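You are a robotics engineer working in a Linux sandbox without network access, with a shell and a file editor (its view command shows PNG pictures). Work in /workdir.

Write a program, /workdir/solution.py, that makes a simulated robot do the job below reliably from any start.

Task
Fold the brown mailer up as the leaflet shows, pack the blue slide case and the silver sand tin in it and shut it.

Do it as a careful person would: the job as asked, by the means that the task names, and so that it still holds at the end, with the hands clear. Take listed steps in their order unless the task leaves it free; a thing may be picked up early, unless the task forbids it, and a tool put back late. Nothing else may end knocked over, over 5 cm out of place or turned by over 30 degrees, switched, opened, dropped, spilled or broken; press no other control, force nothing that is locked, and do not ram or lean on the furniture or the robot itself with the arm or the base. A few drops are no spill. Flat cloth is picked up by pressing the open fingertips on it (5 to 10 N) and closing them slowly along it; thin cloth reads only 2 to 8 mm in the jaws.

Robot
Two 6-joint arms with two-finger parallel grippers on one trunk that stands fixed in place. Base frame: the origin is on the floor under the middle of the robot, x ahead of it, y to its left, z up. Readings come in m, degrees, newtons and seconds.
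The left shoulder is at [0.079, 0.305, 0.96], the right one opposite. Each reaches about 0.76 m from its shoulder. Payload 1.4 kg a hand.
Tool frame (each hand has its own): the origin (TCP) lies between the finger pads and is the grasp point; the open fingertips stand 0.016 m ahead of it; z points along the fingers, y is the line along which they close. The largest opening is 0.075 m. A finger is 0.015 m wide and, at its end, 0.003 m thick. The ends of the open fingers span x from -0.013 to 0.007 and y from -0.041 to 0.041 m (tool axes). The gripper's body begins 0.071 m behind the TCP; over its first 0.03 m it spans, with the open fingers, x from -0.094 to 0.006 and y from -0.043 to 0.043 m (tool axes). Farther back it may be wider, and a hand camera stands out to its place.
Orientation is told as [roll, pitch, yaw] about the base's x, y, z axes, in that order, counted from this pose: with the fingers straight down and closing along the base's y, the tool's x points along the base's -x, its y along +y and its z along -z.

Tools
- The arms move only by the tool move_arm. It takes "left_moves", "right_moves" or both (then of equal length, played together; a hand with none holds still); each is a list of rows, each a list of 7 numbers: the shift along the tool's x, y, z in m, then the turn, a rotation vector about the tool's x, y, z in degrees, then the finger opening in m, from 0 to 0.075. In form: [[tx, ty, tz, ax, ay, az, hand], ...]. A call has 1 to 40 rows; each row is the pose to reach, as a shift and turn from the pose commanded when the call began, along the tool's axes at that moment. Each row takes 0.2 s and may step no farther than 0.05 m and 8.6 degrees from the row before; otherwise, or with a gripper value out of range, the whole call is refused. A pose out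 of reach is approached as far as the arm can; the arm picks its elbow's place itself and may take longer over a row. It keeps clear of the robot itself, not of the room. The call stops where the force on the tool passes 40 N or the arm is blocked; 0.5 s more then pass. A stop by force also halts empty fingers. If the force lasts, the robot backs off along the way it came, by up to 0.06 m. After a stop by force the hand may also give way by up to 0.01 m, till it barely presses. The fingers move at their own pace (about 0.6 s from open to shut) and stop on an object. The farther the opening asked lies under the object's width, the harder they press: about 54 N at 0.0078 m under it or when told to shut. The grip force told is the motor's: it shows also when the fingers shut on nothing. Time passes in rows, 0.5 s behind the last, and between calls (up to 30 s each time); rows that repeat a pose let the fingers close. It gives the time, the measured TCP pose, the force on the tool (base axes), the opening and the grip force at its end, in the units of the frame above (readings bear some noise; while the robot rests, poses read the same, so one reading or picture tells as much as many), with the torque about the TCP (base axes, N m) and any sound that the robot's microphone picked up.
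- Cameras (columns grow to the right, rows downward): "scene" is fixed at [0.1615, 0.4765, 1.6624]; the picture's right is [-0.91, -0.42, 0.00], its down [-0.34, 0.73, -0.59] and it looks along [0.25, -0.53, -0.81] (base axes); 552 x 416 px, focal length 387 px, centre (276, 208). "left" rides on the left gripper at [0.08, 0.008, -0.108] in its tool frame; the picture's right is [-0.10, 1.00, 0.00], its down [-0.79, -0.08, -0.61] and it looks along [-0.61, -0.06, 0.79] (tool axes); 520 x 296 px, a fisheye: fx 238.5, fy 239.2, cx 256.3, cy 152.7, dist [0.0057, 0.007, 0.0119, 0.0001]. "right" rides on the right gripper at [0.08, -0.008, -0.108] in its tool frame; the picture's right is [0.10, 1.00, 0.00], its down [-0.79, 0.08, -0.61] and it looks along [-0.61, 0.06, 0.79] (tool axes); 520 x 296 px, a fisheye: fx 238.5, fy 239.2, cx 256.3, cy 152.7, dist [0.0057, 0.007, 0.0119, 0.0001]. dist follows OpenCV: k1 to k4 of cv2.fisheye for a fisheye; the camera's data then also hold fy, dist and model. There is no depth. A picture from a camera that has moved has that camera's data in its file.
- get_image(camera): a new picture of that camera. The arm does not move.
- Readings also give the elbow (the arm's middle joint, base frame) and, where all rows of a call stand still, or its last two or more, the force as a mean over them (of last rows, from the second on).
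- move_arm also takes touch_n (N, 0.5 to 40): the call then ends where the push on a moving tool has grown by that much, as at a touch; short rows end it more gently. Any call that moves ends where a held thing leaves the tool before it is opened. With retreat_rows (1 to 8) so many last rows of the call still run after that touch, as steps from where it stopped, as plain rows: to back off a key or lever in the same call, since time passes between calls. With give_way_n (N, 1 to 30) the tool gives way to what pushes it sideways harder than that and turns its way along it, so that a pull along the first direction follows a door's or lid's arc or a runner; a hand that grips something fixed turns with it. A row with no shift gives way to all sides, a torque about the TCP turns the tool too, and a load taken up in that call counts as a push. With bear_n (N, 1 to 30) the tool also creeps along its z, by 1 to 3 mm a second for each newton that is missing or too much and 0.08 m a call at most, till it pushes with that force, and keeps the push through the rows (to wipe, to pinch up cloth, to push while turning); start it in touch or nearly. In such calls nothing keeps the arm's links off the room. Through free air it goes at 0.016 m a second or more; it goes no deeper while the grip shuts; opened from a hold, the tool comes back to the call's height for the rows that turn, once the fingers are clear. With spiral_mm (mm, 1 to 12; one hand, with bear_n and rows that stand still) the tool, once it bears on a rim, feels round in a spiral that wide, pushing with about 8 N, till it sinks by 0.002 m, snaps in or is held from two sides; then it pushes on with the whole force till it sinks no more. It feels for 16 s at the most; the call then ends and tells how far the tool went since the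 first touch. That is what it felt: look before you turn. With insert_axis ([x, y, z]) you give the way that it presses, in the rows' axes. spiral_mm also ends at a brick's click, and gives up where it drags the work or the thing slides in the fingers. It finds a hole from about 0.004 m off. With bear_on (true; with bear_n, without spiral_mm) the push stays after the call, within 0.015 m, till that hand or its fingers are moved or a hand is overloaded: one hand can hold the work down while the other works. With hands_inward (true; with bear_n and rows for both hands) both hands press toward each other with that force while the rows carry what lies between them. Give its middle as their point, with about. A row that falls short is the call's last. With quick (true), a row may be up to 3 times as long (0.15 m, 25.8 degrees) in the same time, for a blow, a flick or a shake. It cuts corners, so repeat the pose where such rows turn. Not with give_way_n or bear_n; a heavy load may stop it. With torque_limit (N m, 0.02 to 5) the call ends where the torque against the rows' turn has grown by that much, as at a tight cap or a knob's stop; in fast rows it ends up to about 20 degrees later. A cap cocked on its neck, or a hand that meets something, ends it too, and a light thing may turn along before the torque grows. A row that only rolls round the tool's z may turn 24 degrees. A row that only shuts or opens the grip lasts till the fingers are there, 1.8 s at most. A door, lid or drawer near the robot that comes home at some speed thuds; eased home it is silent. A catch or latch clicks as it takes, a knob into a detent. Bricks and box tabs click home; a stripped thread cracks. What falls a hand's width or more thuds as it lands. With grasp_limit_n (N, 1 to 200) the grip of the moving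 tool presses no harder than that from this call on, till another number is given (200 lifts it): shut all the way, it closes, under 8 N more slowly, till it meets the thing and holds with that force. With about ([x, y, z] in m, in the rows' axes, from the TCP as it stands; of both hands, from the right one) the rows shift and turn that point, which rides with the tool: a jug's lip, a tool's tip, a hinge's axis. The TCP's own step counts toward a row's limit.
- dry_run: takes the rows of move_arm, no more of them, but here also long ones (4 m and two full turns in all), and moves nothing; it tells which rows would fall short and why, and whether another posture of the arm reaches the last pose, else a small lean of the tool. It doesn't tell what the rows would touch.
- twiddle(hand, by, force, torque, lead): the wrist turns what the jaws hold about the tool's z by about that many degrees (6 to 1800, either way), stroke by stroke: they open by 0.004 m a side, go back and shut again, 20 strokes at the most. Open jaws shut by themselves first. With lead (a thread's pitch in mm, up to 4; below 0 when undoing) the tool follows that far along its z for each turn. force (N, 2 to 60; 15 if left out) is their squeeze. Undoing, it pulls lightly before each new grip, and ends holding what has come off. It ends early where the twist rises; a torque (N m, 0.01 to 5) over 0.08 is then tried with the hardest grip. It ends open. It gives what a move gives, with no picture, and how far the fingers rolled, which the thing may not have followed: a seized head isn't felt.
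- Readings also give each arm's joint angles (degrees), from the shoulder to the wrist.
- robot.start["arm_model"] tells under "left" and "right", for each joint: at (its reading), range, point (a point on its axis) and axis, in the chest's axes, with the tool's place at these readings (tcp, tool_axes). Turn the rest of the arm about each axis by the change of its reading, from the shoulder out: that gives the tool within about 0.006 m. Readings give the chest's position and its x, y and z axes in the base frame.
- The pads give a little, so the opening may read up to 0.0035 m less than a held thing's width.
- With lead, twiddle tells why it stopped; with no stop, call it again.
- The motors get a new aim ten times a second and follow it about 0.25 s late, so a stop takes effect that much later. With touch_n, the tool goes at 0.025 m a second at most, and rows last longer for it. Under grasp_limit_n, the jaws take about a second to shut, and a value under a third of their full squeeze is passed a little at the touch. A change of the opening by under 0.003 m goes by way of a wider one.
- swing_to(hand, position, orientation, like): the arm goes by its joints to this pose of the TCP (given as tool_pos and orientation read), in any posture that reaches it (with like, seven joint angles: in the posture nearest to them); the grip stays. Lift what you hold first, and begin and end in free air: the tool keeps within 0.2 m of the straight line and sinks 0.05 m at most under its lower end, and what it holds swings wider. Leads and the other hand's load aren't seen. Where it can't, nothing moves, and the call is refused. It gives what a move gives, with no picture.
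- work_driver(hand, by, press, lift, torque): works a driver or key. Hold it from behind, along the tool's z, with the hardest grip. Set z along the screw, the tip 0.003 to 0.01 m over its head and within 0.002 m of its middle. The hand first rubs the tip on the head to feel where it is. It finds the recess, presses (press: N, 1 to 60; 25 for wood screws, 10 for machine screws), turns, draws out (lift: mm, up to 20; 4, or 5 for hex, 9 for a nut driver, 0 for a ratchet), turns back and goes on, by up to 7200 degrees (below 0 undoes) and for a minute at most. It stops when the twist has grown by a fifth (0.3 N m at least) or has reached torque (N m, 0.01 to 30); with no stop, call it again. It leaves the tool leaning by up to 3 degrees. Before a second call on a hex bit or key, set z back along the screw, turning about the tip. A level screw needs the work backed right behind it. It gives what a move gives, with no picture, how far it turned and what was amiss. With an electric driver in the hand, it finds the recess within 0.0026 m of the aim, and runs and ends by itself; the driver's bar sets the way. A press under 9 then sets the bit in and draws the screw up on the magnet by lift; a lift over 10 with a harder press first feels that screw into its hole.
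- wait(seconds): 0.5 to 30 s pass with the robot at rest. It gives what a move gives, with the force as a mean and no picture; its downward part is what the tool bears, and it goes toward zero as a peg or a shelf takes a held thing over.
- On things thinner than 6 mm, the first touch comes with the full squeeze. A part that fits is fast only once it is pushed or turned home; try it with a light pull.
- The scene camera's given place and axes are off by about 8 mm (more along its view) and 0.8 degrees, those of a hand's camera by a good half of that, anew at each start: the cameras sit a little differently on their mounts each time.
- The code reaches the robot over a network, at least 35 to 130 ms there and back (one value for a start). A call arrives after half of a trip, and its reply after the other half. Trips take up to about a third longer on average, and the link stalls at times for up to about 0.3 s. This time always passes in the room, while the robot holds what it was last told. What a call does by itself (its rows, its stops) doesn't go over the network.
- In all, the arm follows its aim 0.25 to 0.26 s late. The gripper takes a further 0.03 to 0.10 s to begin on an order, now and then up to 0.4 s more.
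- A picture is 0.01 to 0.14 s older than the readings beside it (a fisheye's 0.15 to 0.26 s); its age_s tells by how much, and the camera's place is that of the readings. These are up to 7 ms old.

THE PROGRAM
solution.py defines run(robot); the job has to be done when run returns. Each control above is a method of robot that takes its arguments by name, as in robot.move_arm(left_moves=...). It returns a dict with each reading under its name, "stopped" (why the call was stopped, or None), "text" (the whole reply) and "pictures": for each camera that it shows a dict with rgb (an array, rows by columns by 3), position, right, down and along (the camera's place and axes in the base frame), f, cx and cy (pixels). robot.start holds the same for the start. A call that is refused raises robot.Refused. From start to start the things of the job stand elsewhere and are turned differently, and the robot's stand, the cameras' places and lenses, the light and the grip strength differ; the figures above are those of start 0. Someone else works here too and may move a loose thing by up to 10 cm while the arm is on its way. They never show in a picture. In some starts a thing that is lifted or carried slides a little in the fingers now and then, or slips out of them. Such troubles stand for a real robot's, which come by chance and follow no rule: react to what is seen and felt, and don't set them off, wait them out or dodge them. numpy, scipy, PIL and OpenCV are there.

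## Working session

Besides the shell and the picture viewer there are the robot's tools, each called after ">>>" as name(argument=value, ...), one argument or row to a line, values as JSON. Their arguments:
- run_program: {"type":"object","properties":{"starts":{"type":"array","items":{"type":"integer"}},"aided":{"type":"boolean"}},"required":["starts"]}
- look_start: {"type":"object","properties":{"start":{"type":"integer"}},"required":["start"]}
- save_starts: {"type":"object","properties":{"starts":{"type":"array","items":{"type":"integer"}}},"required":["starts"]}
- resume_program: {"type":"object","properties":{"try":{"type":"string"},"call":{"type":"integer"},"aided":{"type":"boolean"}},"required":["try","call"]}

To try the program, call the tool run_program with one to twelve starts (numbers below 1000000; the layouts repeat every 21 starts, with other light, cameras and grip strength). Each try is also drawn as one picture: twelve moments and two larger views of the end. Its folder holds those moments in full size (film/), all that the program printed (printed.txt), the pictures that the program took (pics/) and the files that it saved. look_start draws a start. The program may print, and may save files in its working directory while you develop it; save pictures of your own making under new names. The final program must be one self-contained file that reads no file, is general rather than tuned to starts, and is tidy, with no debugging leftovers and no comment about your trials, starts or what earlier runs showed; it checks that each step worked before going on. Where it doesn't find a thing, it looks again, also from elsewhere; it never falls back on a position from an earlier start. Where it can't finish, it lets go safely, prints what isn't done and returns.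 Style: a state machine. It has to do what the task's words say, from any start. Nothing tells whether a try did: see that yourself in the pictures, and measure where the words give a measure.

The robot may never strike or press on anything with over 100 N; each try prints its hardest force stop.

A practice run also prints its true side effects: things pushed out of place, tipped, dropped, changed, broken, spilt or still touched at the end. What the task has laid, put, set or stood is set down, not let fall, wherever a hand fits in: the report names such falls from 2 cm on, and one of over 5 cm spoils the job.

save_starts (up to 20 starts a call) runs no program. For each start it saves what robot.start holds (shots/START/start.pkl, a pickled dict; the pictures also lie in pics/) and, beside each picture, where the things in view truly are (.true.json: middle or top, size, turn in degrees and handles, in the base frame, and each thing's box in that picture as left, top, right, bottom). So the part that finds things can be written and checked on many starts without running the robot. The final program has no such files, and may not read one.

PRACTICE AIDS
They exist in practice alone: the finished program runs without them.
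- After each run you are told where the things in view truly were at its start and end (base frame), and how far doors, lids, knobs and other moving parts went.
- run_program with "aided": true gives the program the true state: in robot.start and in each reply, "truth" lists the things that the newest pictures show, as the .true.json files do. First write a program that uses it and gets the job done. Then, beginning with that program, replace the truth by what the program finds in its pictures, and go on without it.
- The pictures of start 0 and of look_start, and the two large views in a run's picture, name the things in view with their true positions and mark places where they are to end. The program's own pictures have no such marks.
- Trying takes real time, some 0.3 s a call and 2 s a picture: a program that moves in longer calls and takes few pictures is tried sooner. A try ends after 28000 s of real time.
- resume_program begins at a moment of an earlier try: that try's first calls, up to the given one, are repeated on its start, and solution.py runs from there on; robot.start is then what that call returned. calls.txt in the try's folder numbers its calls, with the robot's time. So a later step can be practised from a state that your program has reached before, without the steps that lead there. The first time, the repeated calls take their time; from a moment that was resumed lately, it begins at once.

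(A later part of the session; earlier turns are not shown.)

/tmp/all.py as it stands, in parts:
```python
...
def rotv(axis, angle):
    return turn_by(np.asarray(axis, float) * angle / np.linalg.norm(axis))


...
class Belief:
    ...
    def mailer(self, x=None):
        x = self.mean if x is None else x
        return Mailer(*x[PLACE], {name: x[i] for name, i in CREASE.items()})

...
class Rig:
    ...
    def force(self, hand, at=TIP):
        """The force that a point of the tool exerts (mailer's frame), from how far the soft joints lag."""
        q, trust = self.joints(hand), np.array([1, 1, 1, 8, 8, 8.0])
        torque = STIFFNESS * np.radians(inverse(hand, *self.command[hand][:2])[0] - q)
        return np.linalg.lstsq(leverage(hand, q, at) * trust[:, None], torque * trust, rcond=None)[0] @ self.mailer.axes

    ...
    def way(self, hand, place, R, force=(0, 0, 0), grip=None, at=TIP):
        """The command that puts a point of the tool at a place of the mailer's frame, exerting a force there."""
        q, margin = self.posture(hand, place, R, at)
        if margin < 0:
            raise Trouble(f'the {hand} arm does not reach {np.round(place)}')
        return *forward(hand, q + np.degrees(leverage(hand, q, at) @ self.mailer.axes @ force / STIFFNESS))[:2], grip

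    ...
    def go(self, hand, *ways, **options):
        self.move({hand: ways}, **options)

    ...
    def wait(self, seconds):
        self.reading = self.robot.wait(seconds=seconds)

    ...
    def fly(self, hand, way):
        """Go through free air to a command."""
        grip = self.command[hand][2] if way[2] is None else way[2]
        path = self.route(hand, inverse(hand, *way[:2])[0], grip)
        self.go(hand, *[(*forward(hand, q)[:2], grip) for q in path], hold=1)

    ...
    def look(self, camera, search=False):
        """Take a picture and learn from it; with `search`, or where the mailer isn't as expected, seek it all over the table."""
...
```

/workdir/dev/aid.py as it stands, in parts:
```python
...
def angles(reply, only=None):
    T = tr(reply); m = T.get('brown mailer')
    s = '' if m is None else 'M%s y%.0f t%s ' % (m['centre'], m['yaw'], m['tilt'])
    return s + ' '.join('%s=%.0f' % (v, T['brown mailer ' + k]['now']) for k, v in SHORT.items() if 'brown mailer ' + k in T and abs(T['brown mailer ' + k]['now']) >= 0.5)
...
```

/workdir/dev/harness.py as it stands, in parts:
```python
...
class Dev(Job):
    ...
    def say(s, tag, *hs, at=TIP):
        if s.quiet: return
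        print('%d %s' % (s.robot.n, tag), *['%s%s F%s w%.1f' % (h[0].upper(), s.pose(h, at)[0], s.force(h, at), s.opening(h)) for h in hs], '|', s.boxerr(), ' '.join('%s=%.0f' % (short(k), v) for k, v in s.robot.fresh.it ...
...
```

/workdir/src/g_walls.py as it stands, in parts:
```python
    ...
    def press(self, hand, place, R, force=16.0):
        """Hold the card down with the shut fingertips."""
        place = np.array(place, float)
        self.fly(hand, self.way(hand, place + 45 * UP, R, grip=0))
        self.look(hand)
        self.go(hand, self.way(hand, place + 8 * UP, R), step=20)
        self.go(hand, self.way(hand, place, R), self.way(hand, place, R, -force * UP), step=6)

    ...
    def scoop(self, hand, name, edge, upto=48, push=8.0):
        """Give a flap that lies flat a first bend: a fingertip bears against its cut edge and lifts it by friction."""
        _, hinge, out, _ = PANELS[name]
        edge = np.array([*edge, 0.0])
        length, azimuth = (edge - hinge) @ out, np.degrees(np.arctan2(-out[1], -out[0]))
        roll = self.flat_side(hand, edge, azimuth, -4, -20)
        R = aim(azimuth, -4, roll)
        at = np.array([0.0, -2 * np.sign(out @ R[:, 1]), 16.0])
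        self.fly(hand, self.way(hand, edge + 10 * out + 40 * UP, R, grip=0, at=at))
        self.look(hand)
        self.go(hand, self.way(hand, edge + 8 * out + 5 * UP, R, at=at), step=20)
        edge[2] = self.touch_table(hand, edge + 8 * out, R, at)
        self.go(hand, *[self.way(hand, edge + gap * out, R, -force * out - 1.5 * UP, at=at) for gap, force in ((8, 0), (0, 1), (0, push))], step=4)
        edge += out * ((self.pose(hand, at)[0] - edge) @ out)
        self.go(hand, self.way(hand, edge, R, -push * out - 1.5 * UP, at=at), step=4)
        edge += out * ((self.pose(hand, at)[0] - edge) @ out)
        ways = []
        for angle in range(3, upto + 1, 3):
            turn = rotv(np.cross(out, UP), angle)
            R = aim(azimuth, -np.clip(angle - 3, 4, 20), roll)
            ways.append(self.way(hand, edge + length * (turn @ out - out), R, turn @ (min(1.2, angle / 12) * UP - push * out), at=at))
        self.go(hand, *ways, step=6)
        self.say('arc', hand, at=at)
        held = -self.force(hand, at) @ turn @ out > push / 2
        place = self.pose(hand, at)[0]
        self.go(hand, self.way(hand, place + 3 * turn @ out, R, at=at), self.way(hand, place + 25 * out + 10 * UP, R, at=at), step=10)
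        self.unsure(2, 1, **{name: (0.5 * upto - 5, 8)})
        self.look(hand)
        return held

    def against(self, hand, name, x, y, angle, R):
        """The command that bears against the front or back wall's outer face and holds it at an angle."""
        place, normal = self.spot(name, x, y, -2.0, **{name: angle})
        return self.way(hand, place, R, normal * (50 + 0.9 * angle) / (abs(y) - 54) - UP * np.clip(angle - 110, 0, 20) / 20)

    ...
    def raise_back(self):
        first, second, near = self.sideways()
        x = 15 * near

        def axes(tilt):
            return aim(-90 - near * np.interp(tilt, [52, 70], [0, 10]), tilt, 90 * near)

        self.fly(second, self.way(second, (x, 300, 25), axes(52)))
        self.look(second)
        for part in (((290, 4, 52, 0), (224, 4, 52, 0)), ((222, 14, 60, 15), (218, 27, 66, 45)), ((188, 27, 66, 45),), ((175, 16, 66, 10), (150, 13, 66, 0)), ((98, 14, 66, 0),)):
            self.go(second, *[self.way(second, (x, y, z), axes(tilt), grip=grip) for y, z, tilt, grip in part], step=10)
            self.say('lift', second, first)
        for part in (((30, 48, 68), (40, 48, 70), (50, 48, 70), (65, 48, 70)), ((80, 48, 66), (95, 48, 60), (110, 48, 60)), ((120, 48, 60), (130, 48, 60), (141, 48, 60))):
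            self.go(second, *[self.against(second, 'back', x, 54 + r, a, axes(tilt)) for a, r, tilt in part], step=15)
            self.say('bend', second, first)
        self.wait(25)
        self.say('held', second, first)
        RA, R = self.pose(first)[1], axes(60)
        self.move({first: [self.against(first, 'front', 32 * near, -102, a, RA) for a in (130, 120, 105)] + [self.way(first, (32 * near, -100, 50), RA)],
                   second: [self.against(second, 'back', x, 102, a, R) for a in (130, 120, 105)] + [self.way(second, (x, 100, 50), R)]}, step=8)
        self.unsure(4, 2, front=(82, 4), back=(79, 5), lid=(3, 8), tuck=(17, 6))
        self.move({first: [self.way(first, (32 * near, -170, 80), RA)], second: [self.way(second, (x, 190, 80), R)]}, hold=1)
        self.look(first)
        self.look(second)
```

View /workdir/start0/pics/000_scene.png

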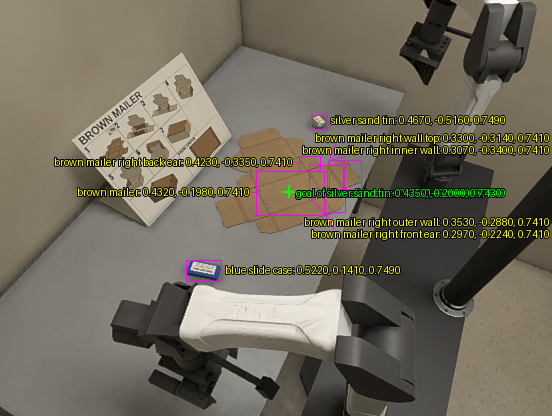

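View /workdir/pics/leaf1.png

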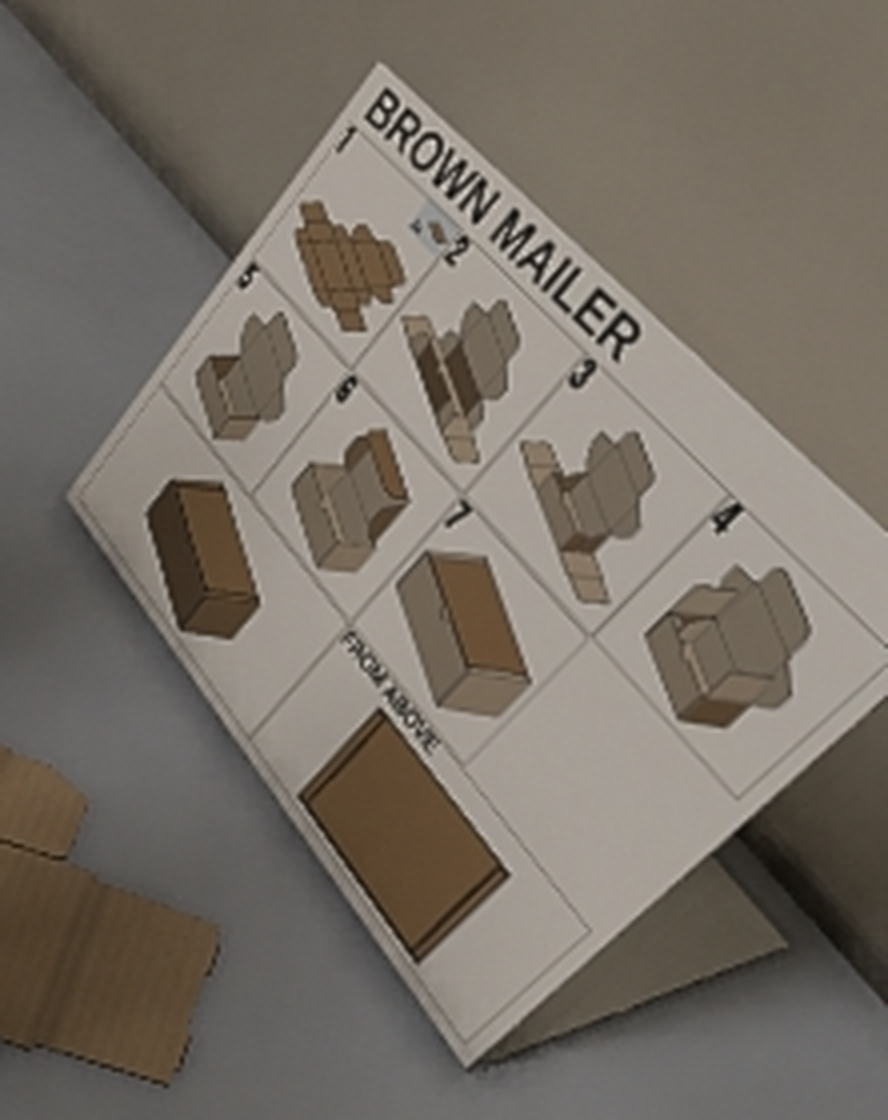

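```bash
cd /workdir; python3 -c "
import json
d=json.load(open('shots/0/pics/000_scene.true.json'))
for k,v in d.items():
    if k!='things': print(k,v)
for t in d['things']: print(t)
"
```

```text
time_s 0.0
{'name': 'brown mailer', 'centre': [0.432, -0.198, 0.741], 'size': [0.176, 0.108, 0.003], 'yaw': -131.0, 'tilt': 0, 'foot_top_z': [0.74, 0.743], 'box': [256, 171, 324, 215]}
{'name': 'blue slide case', 'centre': [0.522, 0.141, 0.749], 'size': [0.081, 0.037, 0.019], 'yaw': 14.0, 'tilt': 0, 'foot_top_z': [0.74, 0.759], 'box': [186, 260, 221, 281]}
{'name': 'brown mailer inside', 'top': [0.435, -0.2, 0.743], 'size': [0.132, 0.081], 'yaw': -131.0}
{'name': 'silver sand tin', 'centre': [0.467, -0.516, 0.749], 'size': [0.054, 0.054, 0.018], 'yaw': -34.0, 'tilt': 0, 'foot_top_z': [0.74, 0.758], 'box': [311, 115, 327, 129]}
{'name': 'brown mailer right inner wall', 'centre': [0.307, -0.34, 0.741], 'handles': [[0.292, -0.358, 0.741]], 'moves': 'turns', 'axis': [-0.75, 0.66, 0.0], 'pivot': [0.328, -0.317, 0.741], 'now': 0.0, 'shut_open': [90.0, 0.0], 'box': [329, 160, 361, 189]}
{'name': 'brown mailer right wall top', 'centre': [0.33, -0.314, 0.741], 'moves': 'turns', 'axis': [-0.75, 0.66, 0.0], 'pivot': [0.332, -0.312, 0.741], 'now': 0.0, 'shut_open': [90.0, 0.0], 'box': [327, 165, 344, 189]}
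{'name': 'brown mailer right outer wall', 'centre': [0.353, -0.288, 0.741], 'moves': 'turns', 'axis': [-0.75, 0.66, 0.0], 'pivot': [0.374, -0.264, 0.741], 'now': -0.0, 'shut_open': [90.0, 0.0], 'box': [309, 165, 343, 196]}
{'name': 'brown mailer right back ear', 'centre': [0.423, -0.335, 0.741], 'handles': [[0.409, -0.346, 0.741]], 'moves': 'turns', 'axis': [-0.75, 0.66, 0.0], 'pivot': [0.441, -0.318, 0.741], 'now': 0.0, 'shut_open': [90.0, 0.0], 'box': [299, 156, 320, 171]}
{'name': 'brown mailer right front ear', 'centre': [0.297, -0.224, 0.741], 'handles': [[0.288, -0.24, 0.741]], 'moves': 'turns', 'axis': [-0.75, 0.66, 0.0], 'pivot': [0.311, -0.205, 0.741], 'now': -0.0, 'shut_open': [90.0, 0.0], 'box': [324, 193, 345, 212]}
```

```bash
cd /workdir; python3 - <<'E'
s=open('src/g_walls.py').read()
s=s.replace("upto=48","upto=42")
s=s.replace("""        held = -self.force(hand, at) @ turn @ out > push / 2
""","")
s=s.replace("""        self.look(hand)
        return held
""","""        self.look(hand)
        return self.mailer.angles[name] > 9
""")
open('src/g_walls.py','w').write(s)
E
./mk "raise_front raise_back" 024/scoop_tuck
```

```text
/workdir/runs/024_start6/ck_scoop_tuck.pkl call 44
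```

>>> resume_program(
  try="024_start6",
  call=44,
  aided=true,
)

```text
start 6: the program ran to its end; ended at 139 s after 23 calls; force stops 1, the hardest at 40 N; side effects: sample mailer front is still touched; sample mailer flap is still touched; picture: runs/028_start6/film.png
truly, at the start (base frame, m): brown mailer middle [0.461, 0.053, 0.741], turned 172.0 degrees; blue slide case middle [0.496, 0.336, 0.749], turned 46.0 degrees; brown mailer inside top [0.46, 0.049, 0.743], turned 172.0 degrees; silver sand tin middle [0.424, -0.367, 0.749], turned -23.0 degrees; brown mailer right lid wing middle [0.337, -0.1, 0.741], turned to 0.0 degrees (shut 90.0, open 0.0); brown mailer right back ear middle [0.341, -0.014, 0.741], turned to 0.0 degrees (shut 90.0, open 0.0); brown mailer lid middle [0.436, -0.114, 0.741], turned to -0.0 degrees (shut 90.0, open 0.0); brown mailer tuck flap middle [0.424, -0.194, 0.741], turned to -0.0 degrees (shut 90.0, open 0.0); brown mailer back wall middle [0.448, -0.032, 0.741], turned to -0.0 degrees (shut 90.0, open 0.0); brown mailer right outer wall middle [0.342, 0.071, 0.741], turned to -0.0 degrees (shut 90.0, open 0.0); brown mailer right wall top middle [0.308, 0.076, 0.741], turned to 0.0 degrees (shut 90.0, open 0.0); brown mailer right inner wall middle [0.274, 0.081, 0.741], turned to 0.0 degrees (shut 90.0, open 0.0); brown mailer left lid wing middle [0.535, -0.129, 0.741], turned to 0.0 degrees (shut 90.0, open 0.0); brown mailer left back ear middle [0.556, -0.046, 0.741], turned to 0.0 degrees (shut 90.0, open 0.0); brown mailer right front ear middle [0.366, 0.152, 0.741], turned to -0.0 degrees (shut 90.0, open 0.0); brown mailer front wall middle [0.473, 0.137, 0.741], turned to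 0.0 degrees (shut 90.0, open 0.0)
truly, at the end (base frame, m): brown mailer middle [0.461, 0.052, 0.741], turned 173.0 degrees; blue slide case middle [0.496, 0.336, 0.749], turned 46.0 degrees; brown mailer inside top [0.46, 0.049, 0.743], turned 173.0 degrees; silver sand tin middle [0.424, -0.367, 0.749], turned -23.0 degrees; brown mailer tuck flap middle [0.429, -0.19, 0.768], turned to 26.7 degrees (shut 90.0, open 0.0); brown mailer front wall middle [0.465, 0.083, 0.763], turned to 137.4 degrees (shut 90.0, open 0.0); brown mailer right front ear middle [0.357, 0.1, 0.764], turned to -5.5 degrees (shut 90.0, open 0.0); brown mailer lid middle [0.439, -0.115, 0.748], turned to 3.8 degrees (shut 90.0, open 0.0); brown mailer right outer wall middle [0.342, 0.068, 0.742], turned to 0.3 degrees (shut 90.0, open 0.0); brown mailer right lid wing middle [0.339, -0.103, 0.748], turned to 0.2 degrees (shut 90.0, open 0.0); brown mailer back wall middle [0.449, -0.032, 0.742], turned to 1.5 degrees (shut 90.0, open 0.0); brown mailer right wall top middle [0.307, 0.072, 0.742], turned to -0.0 degrees (shut 90.0, open 0.0); brown mailer left front ear middle [0.573, 0.072, 0.764], turned to -5.4 degrees (shut 90.0, open 0.0); brown mailer left lid wing middle [0.538, -0.128, 0.748], turned to 0.1 degrees (shut 90.0, open 0.0); brown mailer right back ear middle [0.342, -0.017, 0.742], turned to 0.1 degrees (shut 90.0, open 0.0); brown mailer left outer wall middle [0.58, 0.037, 0.742], turned to 0.0 degrees (shut 90.0, open 0.0)
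truly, parts that move: brown mailer right lid wing turns from 90 (shut) to 0 (open) degrees: 0 at the start, 0 to 0.2 on the way, 0.2 at the end; brown mailer right back ear turns from 90 (shut) to 0 (open) degrees: 0 at the start, 0 to 0.1 on the way, 0.1 at the end; brown mailer lid turns from 90 (shut) to 0 (open) degrees: -0 at the start, -0 to 3.8 on the way, 3.8 at the end; brown mailer tuck flap turns from 90 (shut) to 0 (open) degrees: -0 at the start, -0 to 26.7 on the way, 26.7 at the end; brown mailer back wall turns from 90 (shut) to 0 (open) degrees: -0 at the start, -0.1 to 1.5 on the way, 1.5 at the end; brown mailer right outer wall turns from 90 (shut) to 0 (open) degrees: -0 at the start, -0 to 0.4 on the way, 0.3 at the end; brown mailer right wall top turns from 90 (shut) to 0 (open) degrees: 0 at the start, 0 to 0 on the way, -0 at the end; brown mailer right inner wall turns from 90 (shut) to 0 (open) degrees: 0 at the start, 0 to 0 on the way, -0 at the end
47 look right 0.87 box err 1 3 0.2 
51 look left 0.78 box err 2 2 0.2 
56 arc L[ 31.8 -97.9  41.5] F[-0.1  8.  -2. ] w0.0 | box err 2 2 0.2 front=39
58 look left 0.84 box err 2 1 0.3 front=14(-0~3)
62 bend L[ 32.  -23.4  29.6] F[-0.2  3.5 -5.7] w0.0 | box err 2 1 0.3 front=138 fe-=-7 fe+=-7
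63 left L[ 31.9 -22.2  29.6] F[-0.2  2.5 -5.2] w0.0 | box err 3 -1 0.3 front=139 fe-=-7 fe+=-7
64 look right 0.71 box err 2 -0 1.0 front=139(-0~1) fe-=-7(+7~0) fe+=-7(+7~0)
CHECKPOINT raise_front call 64 t=132
66 look right 0.64 box err 2 -2 1.0 front=139(-0~1) tuck=17(-1~1) fe-=-7(+7~0) fe+=-7(+7~0)
call 67 ^^^^^^^^^^^^^^^^^^^^^^^
  File "solution.py", line 919, in raise_back
    self.go(second, *[self.way(second, (x, y, z), axes(tilt), grip=grip) for y, z, tilt, grip in part], step=10)
    ~~~~~~~^^^^^^^^^^^^^^^^^^^^^^^^^^^^^^^^^^^^^^^^^^^^^^^^^^^^^^^^^^^^^^^^^^^^^^^^^^^^^^^^^^^^^^^^^^^^^^^^^^^^^
  File "solution.py", line 683, in go
    self.move({hand: ways}, **options)
    ~~~~~~~~~^^^^^^^^^^^^^^^^^^^^^^^^^
  File "solution.py", line 680, in move
    raise Trouble(f'the robot stopped: {why}')
<run_path>.Trouble: the robot stopped: stopped in row 10 (right hand): the force on the tool passed its limit at 40 N (the readings are from after the stop); the commanded pose is now the measured one
```

```bash
cd /workdir; ls runs/028_start6/film; python3 dev/sheet.py pics/a.png 2 1 $(ls runs/028_start6/film/* | tail -2) 2>&1 | tail -3; cat dev/sheet.py; tail -3 runs/028_start6/calls.txt | cut -c1-600
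```

```text
00_95s.png
01_103s.png
02_103s.png
03_109s.png
04_109s.png
05_115s.png
06_115s.png
07_125s.png
08_125s.png
09_132s.png
10_132s.png
11_139s.png
#!/usr/bin/env python3
"""sheet.py out cols scale files...   (right/left pictures are turned by 180 deg with -r)"""
import sys
from PIL import Image, ImageDraw
a=sys.argv[1:]; rot='-r' in a; a=[x for x in a if x!='-r']
out,cols,sc=a[0],int(a[1]),float(a[2]); fs=a[3:]
ims=[]
for f in fs:
    im=Image.open(f).convert('RGB')
    if rot and ('right' in f or 'left' in f): im=im.rotate(180)
    im=im.resize((int(im.width*sc),int(im.height*sc)),Image.LANCZOS); ImageDraw.Draw(im).text((3,3),f.split('/')[-1],fill=(255,255,0)); ims.append(im)
w=max(i.width for i in ims); rows=[ims[i:i+cols] for i in range(0,len(ims),cols)]
H=sum(max(i.height for i in r) for r in rows); W=Image.new('RGB',(w*min(cols,len(ims)),H)); y=0
for r in rows:
    for k,i in enumerate(r): W.paste(i,(k*w,y))
    y+=max(i.height for i in r)
W.save(out)
65 136.2 s move_arm
66 136.2 s get_image
67 138.8 s move_arm
```

View /workdir/runs/028_start6/film.png

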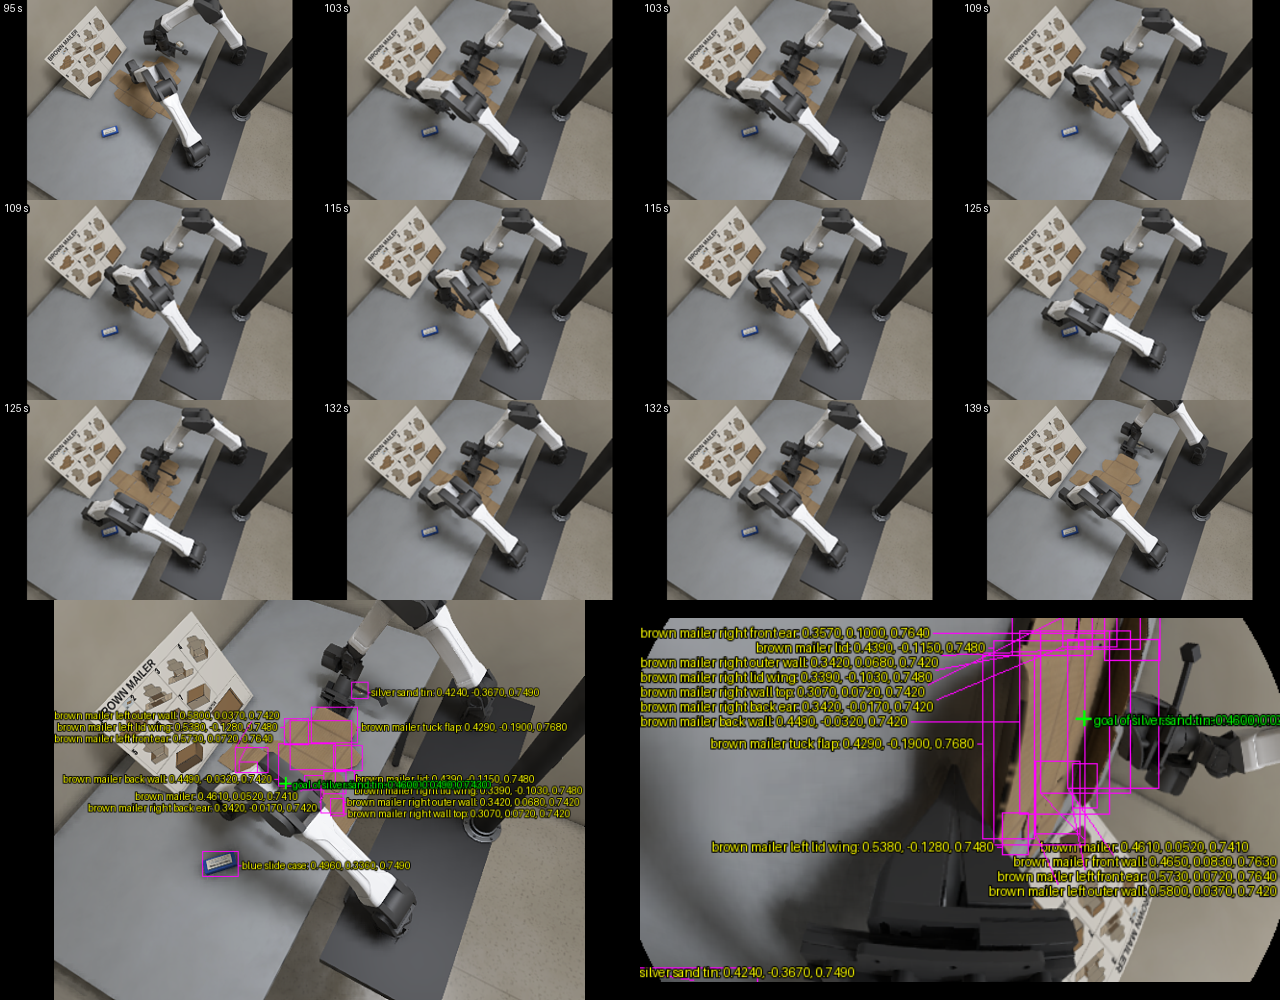

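```bash
cd /workdir; python3 - <<'E'
s=open('src/g_walls.py').read()
s=s.replace("((290, 4, 52, 0), (224, 4, 52, 0)), ((222, 14, 60, 15)","((290, 7, 54, 0), (260, 8, 56, 0), (230, 12, 60, 0)), ((222, 18, 62, 15)")
open('src/g_walls.py','w').write(s)
E
./mk "raise_back" 028/raise_front
```

```text
/workdir/runs/028_start6/ck_raise_front.pkl call 64
```

>>> resume_program(
  try="028_start6",
  call=64,
  aided=true,
)

```text
start 6: the program ran to its end; ended at 180 s after 15 calls; force stops 0; side effects: none; picture: runs/029_start6/film.png
truly, at the start (base frame, m): brown mailer middle [0.461, 0.053, 0.741], turned 172.0 degrees; blue slide case middle [0.496, 0.336, 0.749], turned 46.0 degrees; brown mailer inside top [0.46, 0.049, 0.743], turned 172.0 degrees; silver sand tin middle [0.424, -0.367, 0.749], turned -23.0 degrees; brown mailer right lid wing middle [0.337, -0.1, 0.741], turned to 0.0 degrees (shut 90.0, open 0.0); brown mailer right back ear middle [0.341, -0.014, 0.741], turned to 0.0 degrees (shut 90.0, open 0.0); brown mailer lid middle [0.436, -0.114, 0.741], turned to -0.0 degrees (shut 90.0, open 0.0); brown mailer tuck flap middle [0.424, -0.194, 0.741], turned to -0.0 degrees (shut 90.0, open 0.0); brown mailer back wall middle [0.448, -0.032, 0.741], turned to -0.0 degrees (shut 90.0, open 0.0); brown mailer right outer wall middle [0.342, 0.071, 0.741], turned to -0.0 degrees (shut 90.0, open 0.0); brown mailer right wall top middle [0.308, 0.076, 0.741], turned to 0.0 degrees (shut 90.0, open 0.0); brown mailer right inner wall middle [0.274, 0.081, 0.741], turned to 0.0 degrees (shut 90.0, open 0.0); brown mailer left lid wing middle [0.535, -0.129, 0.741], turned to 0.0 degrees (shut 90.0, open 0.0); brown mailer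 left back ear middle [0.556, -0.046, 0.741], turned to 0.0 degrees (shut 90.0, open 0.0); brown mailer right front ear middle [0.366, 0.152, 0.741], turned to -0.0 degrees (shut 90.0, open 0.0); brown mailer front wall middle [0.473, 0.137, 0.741], turned to 0.0 degrees (shut 90.0, open 0.0)
truly, at the end (base frame, m): brown mailer middle [0.466, 0.08, 0.742], turned 171.0 degrees; blue slide case middle [0.496, 0.336, 0.749], turned 46.0 degrees; brown mailer inside top [0.465, 0.076, 0.743], turned 171.0 degrees; silver sand tin middle [0.424, -0.367, 0.749], turned -23.0 degrees; brown mailer tuck flap middle [0.434, -0.117, 0.867], turned to 17.8 degrees (shut 90.0, open 0.0); brown mailer lid middle [0.442, -0.066, 0.807], turned to 16.4 degrees (shut 90.0, open 0.0); brown mailer front wall middle [0.475, 0.133, 0.773], turned to 89.6 degrees (shut 90.0, open 0.0); brown mailer right lid wing middle [0.343, -0.05, 0.807], turned to 0.2 degrees (shut 90.0, open 0.0); brown mailer right front ear middle [0.37, 0.158, 0.772], turned to -17.9 degrees (shut 90.0, open 0.0); brown mailer left lid wing middle [0.541, -0.082, 0.807], turned to 0.1 degrees (shut 90.0, open 0.0); brown mailer back wall middle [0.453, -0.001, 0.756], turned to 27.3 degrees (shut 90.0, open 0.0); brown mailer left front ear middle [0.582, 0.123, 0.772], turned to -17.4 degrees (shut 90.0, open 0.0); brown mailer right back ear middle [0.345, 0.018, 0.755], turned to 0.1 degrees (shut 90.0, open 0.0); brown mailer right outer wall middle [0.347, 0.099, 0.742], turned to 0.1 degrees (shut 90.0, open 0.0); brown mailer left back ear middle [0.56, -0.018, 0.755], turned to 0.1 degrees (shut 90.0, open 0.0); brown mailer right wall top middle [0.313, 0.105, 0.742], turned to -0.2 degrees (shut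 90.0, open 0.0)
truly, parts that move: brown mailer right lid wing turns from 90 (shut) to 0 (open) degrees: 0 at the start, 0 to 0.2 on the way, 0.2 at the end; brown mailer right back ear turns from 90 (shut) to 0 (open) degrees: 0 at the start, 0 to 0.1 on the way, 0.1 at the end; brown mailer lid turns from 90 (shut) to 0 (open) degrees: -0 at the start, -0 to 31.4 on the way, 16.4 at the end; brown mailer tuck flap turns from 90 (shut) to 0 (open) degrees: -0 at the start, -0 to 26.4 on the way, 17.8 at the end; brown mailer back wall turns from 90 (shut) to 0 (open) degrees: -0 at the start, -0.1 to 55.4 on the way, 27.3 at the end; brown mailer right outer wall turns from 90 (shut) to 0 (open) degrees: -0 at the start, -0 to 2.2 on the way, 0.1 at the end; brown mailer right wall top turns from 90 (shut) to 0 (open) degrees: 0 at the start, -0.2 to 0 on the way, -0.2 at the end; brown mailer right inner wall turns from 90 (shut) to 0 (open) degrees: 0 at the start, 0 to 0 on the way, -0 at the end
66 look right 0.65 box err 2 -2 1.1 front=139(-0~1) tuck=17(-0~1) fe-=-7(+7~0) fe+=-7(+7~0)
67 lift R[ 14.4 232.1  10.2] F[-0.4 -2.4 -0.3] w0.2 L[ 31.6 -22.9  29.6] F[-0.1  2.  -5. ] w0.0 | box err 2 -1 1.1 front=140 back=4 lid=4 tuck=26 fe-=-7 fe+=-7
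68 lift R[ 15.6 218.5  24.5] F[0.5 0.9 1. ] w44.9 L[ 31.7 -22.7  29.7] F[-0.1  1.9 -4.9] w0.0 | box err 2 -2 1.1 front=139 back=12 lid=10 tuck=22 fe-=-7 fe+=-7
69 lift R[ 15.3 188.2  25.6] F[0.1 0.4 0.6] w44.9 L[ 31.4 -23.5  30.3] F[-0.   2.7 -5.6] w0.0 | box err 3 2 0.1 front=141 back=18 lid=12 tuck=19 fe-=-9 fe+=-9
70 lift R[ 16.1 151.3  12.3] F[-0.4 -2.2 -0. ] w0.0 L[ 31.3 -23.2  30.2] F[-0.   2.4 -5.4] w0.0 | box err 3 2 0.1 front=141 back=18 lid=12 tuck=21 fe-=-9 fe+=-9
71 lift R[ 15.6 100.4  11.8] F[-0.6 -3.2  0.4] w0.0 L[ 32.3 -24.2  29.8] F[-0.3  3.2 -5.6] w0.0 | box err 2 5 0.1 front=143 back=20 lid=31 tuck=18 fe-=-14 fe+=-14
72 bend R[13.9 79.9 36.3] F[ 0.5 -2.1  3.4] w0.0 L[ 32.4 -23.3  32.8] F[-0.1  3.4 -6.7] w0.0 | box err 3 2 -0.9 TILT 8 z8 front=145 back=31 lid=16 tuck=18 fe-=-16 fe+=-16
73 bend R[15.3 53.1 29.6] F[ 0.7 -7.9  2.1] w0.0 L[ 32.5 -24.7  34.1] F[-0.3  5.  -7.9] w0.0 | box err 3 3 -1.9 TILT 13 z13 front=147 back=40 lid=19 fe-=-22 o-=2 fe+=-22 o+=2
74 bend R[16.5 41.6  3.9] F[  0.9 -11.9   0.1] w0.0 L[ 32.3 -28.7  28. ] F[-0.5  6.3 -6.6] w0.0 | box err 2 13 -1.9 TILT 1 z1 front=148 back=55 lid=22 fe-=-25 fe+=-25
75 held R[16.6 40.5  4.1] F[  0.9 -10.7   0.8] w0.0 L[ 32.5 -29.   26.5] F[-0.5  5.9 -6. ] w0.0 | box err 2 15 -0.9 TILT 1 z2 front=151 back=55 lid=22 fe-=-37 fe+=-37
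78 look left 0.11 box err 4 27 2.1 front=90(-8~4) back=27(+52~5) lid=16(-13~8) tuck=18(-1~6) fe-=-17(+17~0) fe+=-18(+18~0)
79 look right 0.06 box err 4 27 2.1 front=90(-8~4) back=27(+52~5) lid=16(-13~8) tuck=18(-1~6) fe-=-17(+17~0) fe+=-18(+18~0)
CHECKPOINT raise_back call 79 t=179
```

```bash
cd /workdir; cat runs/026*/printed.txt | cut -c1-220; sed -n '/def raise_back/,/^# ====/p' runs/026*/solution.py
```

```text
46 look left 0.89 box err 2 2 0.3 tuck=17(-1~1)
50 look right 0.68 box err 2 2 0.3 tuck=17(-0~1)
51 under R[ 15.7 266.5   2.5] F[-0.   0.5  0.8] w0.0 | box err 2 2 0.3 tuck=17
52 lift R[ 15.  210.5 105.7] F[ 0.1 -0.3  0.7] w0.0 L[ 16.3 -29.6  -0.3] F[ -0.3  -0.9 -14.7] w0.0 | box err 2 2 0.3 back=24 lid=13 tuck=22
53 lift R[ 16.4 149.9  48. ] F[-0.   0.   0.6] w0.0 L[ 16.5 -29.6  -0.3] F[ -0.4  -0.9 -14.7] w0.0 | box err 2 2 0.3 back=14 lid=34 tuck=18
54 lift R[ 14.4 105.6  17.1] F[-0.5 -9.2 -1.6] w0.0 L[ 16.9 -33.2  -0.5] F[ -0.6   1.5 -16. ] w0.0 | box err 1 9 1.3 back=18 lid=26 tuck=17
55 bend R[15.5 80.  38.9] F[ 0.1 -3.8  1.6] w0.0 L[ 16.9 -33.1  -0.4] F[ -0.6   1.5 -16. ] w0.0 | box err 1 9 1.3 back=51 lid=22 tuck=17
56 bend R[15.2 41.3 48.8] F[ 0.3 -4.3 -1.3] w0.0 L[ 16.9 -33.2  -0.4] F[ -0.6   1.6 -16. ] w0.0 | box err 1 9 1.3 back=98 lid=22
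57 bend R[16.5 21.8 34.7] F[ 0.1 -2.4 -3.6] w0.0 L[ 16.9 -33.1  -0.4] F[ -0.6   1.5 -16. ] w0.0 | box err 1 9 1.3 back=128 lid=21 tuck=17
58 held R[16.5 21.3 34.2] F[ 0.1 -1.4 -3.1] w0.0 L[ 16.9 -32.9  -0.4] F[ -0.5   1.4 -15.9] w0.0 | box err 2 8 1.3 back=130 lid=20 tuck=17
62 look right 0.85 box err 1 7 1.2 back=77(+9~2) lid=20(-11~3) tuck=17(+2~2)
63 look left 0.51 box err 2 7 1.5 back=77(+7~2) lid=20(-9~3) tuck=17(+4~2)
CHECKPOINT raise_back call 63 t=150
66 look right 0.00 box err -14 50 3.5 back=91(-7~2) lid=24(-14~3) tuck=17(+4~2)
68 hold R[59.  17.3 -1. ] F[ -0.    0.4 -12.6] w0.0 | box err -13 53 3.5 back=100 lid=26 tuck=17
70 look left 0.20 box err -13 53 4.5 back=102(-18~2) lid=17(-6~3) tuck=11(+10~2)
call 73 ^^
  File "solution.py", line 858, in scoop
    self.go(hand, *[self.way(hand, edge + gap * out, R, -force * out - 1.5 * UP, at=at) for gap, force in ((8, 0), (0, 1), (0, push))], step=4)
    ~~~~~~~^^^^^^^^^^^^^^^^^^^^^^^^^^^^^^^^^^^^^^^^^^^^^^^^^^^^^^^^^^^^^^^^^^^^^^^^^^^^^^^^^^^^^^^^^^^^^^^^^^^^^^^^^^^^^^^^^^^^^^^^^^^^^^^^^^^^
  File "solution.py", line 683, in go
    self.move({hand: ways}, **options)
    ~~~~~~~~~^^^^^^^^^^^^^^^^^^^^^^^^^
  File "solution.py", line 680, in move
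    raise Trouble(f'the robot stopped: {why}')
<run_path>.Trouble: the robot stopped: stopped in row 7 (right hand): the arm was blocked (forearm on something outside); the commanded pose is now the measured one

    def raise_back(self):
        first, second, near = self.sideways()
        x = 15 * near
        self.press(first, (x, -28, 4), aim(90, 54, -90 * near))

        def axes(tilt):
            return aim(-90 - near * np.interp(tilt, [52, 70], [0, 10]), tilt, 90 * near)

        self.fly(second, self.way(second, (x, 300, 25), axes(52)))
        self.look(second)
        self.go(second, self.way(second, (x, 290, 4), axes(52)), self.way(second, (x, 266, 4), axes(52)), step=10)
        self.say('under', second)
        for part in (((258, 18, 56), (247, 52, 68), (226, 90, 76), (210, 108, 76)), ((175, 72, 76), (150, 48, 76)), ((125, 26, 72), (100, 18, 70))):
            self.go(second, *[self.way(second, (x, y, z), axes(tilt)) for y, z, tilt in part], step=15)
            self.say('lift', second, first)
        for part in (((28, 48, 70), (38, 48, 72), (50, 48, 72), (65, 48, 70)), ((80, 48, 66), (95, 48, 60), (110, 48, 60)), ((120, 48, 60), (130, 48, 60), (138, 48, 60))):
            self.go(second, *[self.against(second, 'back', x, 54 + r, a, axes(tilt)) for a, r, tilt in part], step=15)
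            self.say('bend', second, first)
        self.wait(25)
        self.say('held', second, first)
        self.go(second, *[self.against(second, 'back', x, 102, a, axes(60)) for a in (120, 105)], self.way(second, (x, 100, 50), axes(60)), step=10)
        self.go(second, self.way(second, (x, 200, 80), axes(60)), hold=1)
        self.unsure(2, 1, back=(78, 5), lid=(4, 5), tuck=(18, 5))
        self.lift(first)
        self.look(second)
        self.look(first)

    def raise_front(self):
        first, second, near = self.sideways()
        x = 32 * near
        self.fly(first, self.way(first, (x, -170, 70), aim(90, 20, -90 * near)))
        self.press(second, (55 * near, 12, 4), aim(90 + 90 * near, 10, 180))
        self.say('hold', second)
        assert self.scoop(first, 'front', (x, -117.3))
        R = aim(90, 52, -90 * near)
        self.fly(first, self.way(first, (x, -135, 20), R))
        self.go(first, self.way(first, (x, -126, 4), R), self.way(first, (x, -108, 4), R), step=10)
        self.go(first, *[self.against(first, 'front', x, -102, a, R) for a in (*range(10, 131, 10), 139)], step=12)
        self.say('bend', first, second)
        self.wait(25)
        self.go(first, *[self.against(first, 'front', x, -102, a, R) for a in (120, 105)], self.way(first, (x, -100, 50), R), step=10)
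        self.go(first, self.way(first, (x, -170, 90), R), hold=1)
        self.unsure(2, 1, front=(79, 4))
        self.lift(second, 90)
        self.look(first)
        self.look(second)


# ======================= dev harness
```

```bash
cd /workdir; cat dev/clear.py | head -120
```

```text
"""offline clearance + sketch tool"""
import os
_d='/workdir/dev'
for _f in ('lib0.py','kin.py','cam.py','model.py'): exec(open(os.path.join(_d,_f)).read())
from PIL import Image
def _samples():
    out={}
    for n,(p,a,o,poly) in PANELS.items():
        pts=[]
        for i in range(len(poly)):
            A,B=poly[i],poly[(i+1)%len(poly)]; k=max(1,int(np.linalg.norm(B-A)/4))
            pts+=[A+(B-A)*j/k for j in range(k)]
        lo,hi=poly.min(0),poly.max(0)
        for x in np.arange(lo[0]+2,hi[0],6):
            for y in np.arange(lo[1]+2,hi[1],6):
                if cv2.pointPolygonTest(poly.astype(np.float32),(float(x),float(y)),False)>0: pts.append((x,y))
        out[n]=np.c_[np.array(pts),np.full(len(pts),1.5)]
    return out
SAMP=_samples()
def hulls(g):
    H={}
    for s in (1,-1):
        for nm,secs in (('tip',((0,2.5),(12,4.7))),('fin',((12,4.7),(25,7))),('fin2',((25,7),(73,23))),('fin3',((73,23),(87,23)))):
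            H[nm+'+-'[s<0]]=np.array([(x,s*(g/2+y),16-t) for t,th in secs for x in (7,-4-min(t,73)) for y in (0,th)],float)
    H['body']=np.array([(x,y,z) for x in (-94,6) for y in (-43,43) for z in (-71,-101)],float)
    H['motor']=np.array([(-44+36*np.cos(a),36*np.sin(a),z) for a in np.arange(8)*np.pi/4 for z in (-101,-200)],float)
    H['cam']=np.array([(80+x,y,-112+z) for x in (-16,16) for y in (-22,22) for z in (-16,14)],float)
    H['stalk']=np.array([(x,y,z) for x in (0,70) for y in (-8,8) for z in (-112,-130)],float)
    return H
from scipy.spatial import ConvexHull
def sd(V,P):
    E=ConvexHull(V).equations; return (P@E[:,:3].T+E[:,3]).max(1)
def clearance(ang,p,R,g,skip=('tip',)):
    """p (TCP, box mm), R box frame; returns sorted list (mm, part, panel)"""
    F=fold(ang); res=[]
    H=hulls(g)
    for k,V in H.items():
        if k[:-1] in skip: continue
        res.append(((V@R.T+p)[:,2].min(),k,'table'))
        E=ConvexHull(V).equations
        for n,(Rn,t) in F.items():
            P=(SAMP[n]@Rn.T+t-p)@R
            res.append(((P@E[:,:3].T+E[:,3]).max(1).min()-1.5,k,n))
    return sorted(res)
def sketch(ang,hands,views=((90,0),(0,0),(0,89.9)),sc=1.1,size=(560,420),c=(0,30,70)):
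    ims=[]; polys=[]
    for n,(Rn,t) in fold(ang).items():
        P=np.c_[PANELS[n][3],np.full(len(PANELS[n][3]),1.5)]@Rn.T+t; polys.append((P,(200,160,100),False))
    for i,(p,R,g) in enumerate(hands):
        for k,V in hulls(g).items(): polys.append((V@R.T+p,[(90,90,220),(90,200,90)][i%2],True))
    for az,el in views:
        a,e=np.radians([az,el]); d=np.array([np.sin(a)*np.cos(e),-np.cos(a)*np.cos(e),np.sin(e)]); r=np.array([np.cos(a),np.sin(a),0]); u=np.cross(d,r)
        im=np.full((size[1],size[0],3),255,np.uint8)
        for P,col,hull in sorted(polys,key=lambda t:(t[0]@d).mean()):
            Q=P-c; uv=np.c_[size[0]/2+sc*Q@r,size[1]/2-sc*Q@u].astype(np.int32)
            if hull: uv=cv2.convexHull(uv)
            ov=im.copy(); cv2.fillPoly(ov,[uv],col); im=cv2.addWeighted(im,0.4,ov,0.6,0); cv2.polylines(im,[uv],True,(0,0,0),1)
        ims.append(im)
    return np.hstack(ims)
def aim(az,tilt,cam):
    """tool pointing toward azimuth az, tilted from straight down; cam: 0 camera up/ahead, 90 to the left of az, 180 below"""
    return rotv([0,0,1],az)@rotv([0,1,0],-tilt)@rotv([0,0,1],cam)@np.diag([1.,-1,-1])
def reach(h,o,yaw,p,R):
    M=rotv([0,0,1],yaw); q,m=ik(h,np.array([*o,0.74])+M@p/1000,M@R); return (None if q is None else q.round()),round(m)
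TIP=np.array([1,0,16.])
```

```bash
cd /workdir; python3 - <<'E'
s=open('src/g_walls.py').read()
a=s.index("        self.fly(second, self.way(second, (x, 300, 25), axes(52)))")
b=s.index("        self.wait(25)")
s=s[:a]+'''        def polar(angle, radius, tilt, push=0.0):
            along = rotv([1, 0, 0], angle) @ [0, 1, 0]
            return self.way(second, [x, 54.1, 1.5] + radius * along, axes(tilt), push * np.cross([1, 0, 0], along))

        self.fly(second, self.way(second, (x, 300, 25), axes(52)))
        self.look(second)
        self.go(second, *[self.way(second, (x, y, z), axes(tilt)) for y, z, tilt in ((290, 7, 54), (260, 8, 56), (230, 17, 66), (197, 29, 75))], step=10)
        self.say('under', second, first)
        for part in (((20, 143, 76), (30, 143, 76), (40, 142, 74)), ((55, 141, 70), (70, 141, 66)), ((85, 140, 66), (95, 139, 66), (106, 139, 66))):
            self.go(second, *[polar(*p, 1.0) for p in part], step=15)
            self.say('lift', second, first)
        self.go(second, *[polar(*p) for p in ((90, 140, 66), (75, 141, 66), (60, 142, 70), (42, 142, 74), (40, 52, 74))], step=15)
        self.say('back', second, first)
        for part in (((50, 48, 72), (65, 48, 70)), ((80, 48, 66), (95, 48, 60), (110, 48, 60)), ((120, 48, 60), (130, 48, 60), (141, 48, 60))):
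            self.go(second, *[self.against(second, 'back', x, 54 + r, a, axes(tilt)) for a, r, tilt in part], step=15)
            self.say('bend', second, first)
'''+s[b:]
open('src/g_walls.py','w').write(s)
E
./mk "raise_back" 028/raise_front
```

```text
/workdir/runs/028_start6/ck_raise_front.pkl call 64
```

>>> resume_program(
  try="028_start6",
  call=64,
  aided=true,
)

```text
start 6: the program ran to its end; ended at 184 s after 15 calls; force stops 0; side effects: none; picture: runs/030_start6/film.png
truly, at the start (base frame, m): brown mailer middle [0.461, 0.053, 0.741], turned 172.0 degrees; blue slide case middle [0.496, 0.336, 0.749], turned 46.0 degrees; brown mailer inside top [0.46, 0.049, 0.743], turned 172.0 degrees; silver sand tin middle [0.424, -0.367, 0.749], turned -23.0 degrees; brown mailer right lid wing middle [0.337, -0.1, 0.741], turned to 0.0 degrees (shut 90.0, open 0.0); brown mailer right back ear middle [0.341, -0.014, 0.741], turned to 0.0 degrees (shut 90.0, open 0.0); brown mailer lid middle [0.436, -0.114, 0.741], turned to -0.0 degrees (shut 90.0, open 0.0); brown mailer tuck flap middle [0.424, -0.194, 0.741], turned to -0.0 degrees (shut 90.0, open 0.0); brown mailer back wall middle [0.448, -0.032, 0.741], turned to -0.0 degrees (shut 90.0, open 0.0); brown mailer right outer wall middle [0.342, 0.071, 0.741], turned to -0.0 degrees (shut 90.0, open 0.0); brown mailer right wall top middle [0.308, 0.076, 0.741], turned to 0.0 degrees (shut 90.0, open 0.0); brown mailer right inner wall middle [0.274, 0.081, 0.741], turned to 0.0 degrees (shut 90.0, open 0.0); brown mailer left lid wing middle [0.535, -0.129, 0.741], turned to 0.0 degrees (shut 90.0, open 0.0); brown mailer left back ear middle [0.556, -0.046,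 0.741], turned to 0.0 degrees (shut 90.0, open 0.0); brown mailer right front ear middle [0.366, 0.152, 0.741], turned to -0.0 degrees (shut 90.0, open 0.0); brown mailer front wall middle [0.473, 0.137, 0.741], turned to 0.0 degrees (shut 90.0, open 0.0)
truly, at the end (base frame, m): brown mailer middle [0.459, 0.049, 0.741], turned 173.0 degrees; blue slide case middle [0.496, 0.336, 0.749], turned 46.0 degrees; brown mailer inside top [0.458, 0.045, 0.743], turned 173.0 degrees; silver sand tin middle [0.424, -0.367, 0.749], turned -23.0 degrees; brown mailer lid middle [0.45, -0.022, 0.856], turned to -0.2 degrees (shut 90.0, open 0.0); brown mailer front wall middle [0.466, 0.106, 0.772], turned to 83.4 degrees (shut 90.0, open 0.0); brown mailer back wall middle [0.452, -0.01, 0.773], turned to 81.6 degrees (shut 90.0, open 0.0); brown mailer right lid wing middle [0.351, -0.01, 0.856], turned to 0.2 degrees (shut 90.0, open 0.0); brown mailer right front ear middle [0.358, 0.119, 0.771], turned to -1.1 degrees (shut 90.0, open 0.0); brown mailer tuck flap middle [0.45, -0.026, 0.935], turned to 17.0 degrees (shut 90.0, open 0.0); brown mailer right back ear middle [0.344, 0.003, 0.771], turned to -1.1 degrees (shut 90.0, open 0.0); brown mailer left lid wing middle [0.55, -0.034, 0.856], turned to 0.1 degrees (shut 90.0, open 0.0); brown mailer left back ear middle [0.56, -0.023, 0.771], turned to -1.1 degrees (shut 90.0, open 0.0); brown mailer left front ear middle [0.574, 0.093, 0.771], turned to -1.1 degrees (shut 90.0, open 0.0); brown mailer right outer wall middle [0.34, 0.063, 0.742], turned to 0.0 degrees (shut 90.0, open 0.0); brown mailer right wall top middle [0.305, 0.067, 0.742], turned to 0.1 degrees (shut 90.0, open 0.0)
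truly, parts that move: brown mailer right lid wing turns from 90 (shut) to 0 (open) degrees: 0 at the start, 0 to 0.2 on the way, 0.2 at the end; brown mailer right back ear turns from 90 (shut) to 0 (open) degrees: 0 at the start, -7.3 to 0.1 on the way, -1.1 at the end; brown mailer lid turns from 90 (shut) to 0 (open) degrees: -0 at the start, -3.8 to 10.1 on the way, -0.2 at the end; brown mailer tuck flap turns from 90 (shut) to 0 (open) degrees: -0 at the start, -0 to 20.5 on the way, 17 at the end; brown mailer back wall turns from 90 (shut) to 0 (open) degrees: -0 at the start, -0 to 139.7 on the way, 81.6 at the end; brown mailer right outer wall turns from 90 (shut) to 0 (open) degrees: -0 at the start, -0 to 0.5 on the way, 0 at the end; brown mailer right wall top turns from 90 (shut) to 0 (open) degrees: 0 at the start, 0 to 0.1 on the way, 0.1 at the end; brown mailer right inner wall turns from 90 (shut) to 0 (open) degrees: 0 at the start, 0 to 0 on the way, -0 at the end
66 look right 0.65 box err 2 -2 1.0 front=139(-0~1) tuck=17(-0~1) fe-=-7(+7~0) fe+=-7(+7~0)
67 under R[ 14.7 197.4  29.2] F[-0.2 -1.1  0.6] w0.0 L[ 31.8 -23.   29.4] F[-0.1  2.  -4.9] w0.0 | box err 2 -2 1.0 front=140 back=10 lid=8 tuck=20 fe-=-7 fe+=-7
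68 lift R[ 14.6 162.   92.5] F[-0.   0.9  1.3] w0.0 L[ 31.8 -22.8  30.6] F[ 0.   2.2 -5.3] w0.0 | box err 3 -3 1.0 TILT 4 z4 front=141 back=31 lid=10 tuck=18 fe-=-8 fe+=-8
69 lift R[ 14.  104.  131.7] F[-0.  -2.4  0.6] w0.0 L[ 31.8 -22.8  30.6] F[ 0.   2.2 -5.3] w0.0 | box err 3 -3 1.0 TILT 4 z4 front=141 back=62 lid=9 tuck=18 fe-=-9 fe+=-9
70 lift R[ 15.7  15.2 135.9] F[ 0.1 -1.   0.4] w0.0 L[ 31.7 -22.4  30. ] F[ 0.   1.7 -4.9] w0.0 | box err 3 -3 1.0 front=138 back=104 lid=8 tuck=18 fe-=-7 fe+=-7
71 back R[16.2 92.2 34.8] F[0.1 3.1 0.2] w0.0 L[ 31.7 -22.5  29.6] F[ 0.   1.6 -4.8] w0.0 | box err 2 -2 1.0 front=139 back=49 tuck=18 fe-=-6 fe+=-6
72 bend R[16.3 76.4 43.3] F[ 0.1 -0.   0.9] w0.0 L[ 31.7 -22.5  29.6] F[-0.1  1.6 -4.8] w0.0 | box err 2 -2 1.0 front=139 back=70 tuck=18 fe-=-6 fe+=-6
73 bend R[15.6 42.7 45.7] F[ 0.1 -4.1 -0.7] w0.0 L[ 31.7 -22.5  29.6] F[-0.1  1.6 -4.8] w0.0 | box err 2 -2 1.0 front=139 back=110 tuck=18 fe-=-7 fe+=-7
74 bend R[16.6 22.3 32.1] F[-0.  -5.2 -4.1] w0.0 L[ 31.6 -23.2  29.3] F[-0.   2.  -4.9] w0.0 | box err 2 -1 1.0 front=140 back=138 tuck=18 fe-=-7 be-=-3 fe+=-7 be+=-3
75 held R[16.7 21.3 31.4] F[ 0.  -3.5 -3.3] w0.0 L[ 31.7 -23.4  29.3] F[-0.1  2.2 -5.1] w0.0 | box err 2 -1 1.0 front=140 back=140 lid=-4 tuck=17 fe-=-8 be-=-7 fe+=-8 be+=-7
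78 look left 0.80 box err -0 -3 -0.1 front=83(-1~2) back=82(-4~3) tuck=17(-1~5)
79 look right 0.53 box err 1 -3 -0.1 front=83(-1~2) back=82(-4~3) tuck=17(+1~3)
CHECKPOINT raise_back call 79 t=184
```

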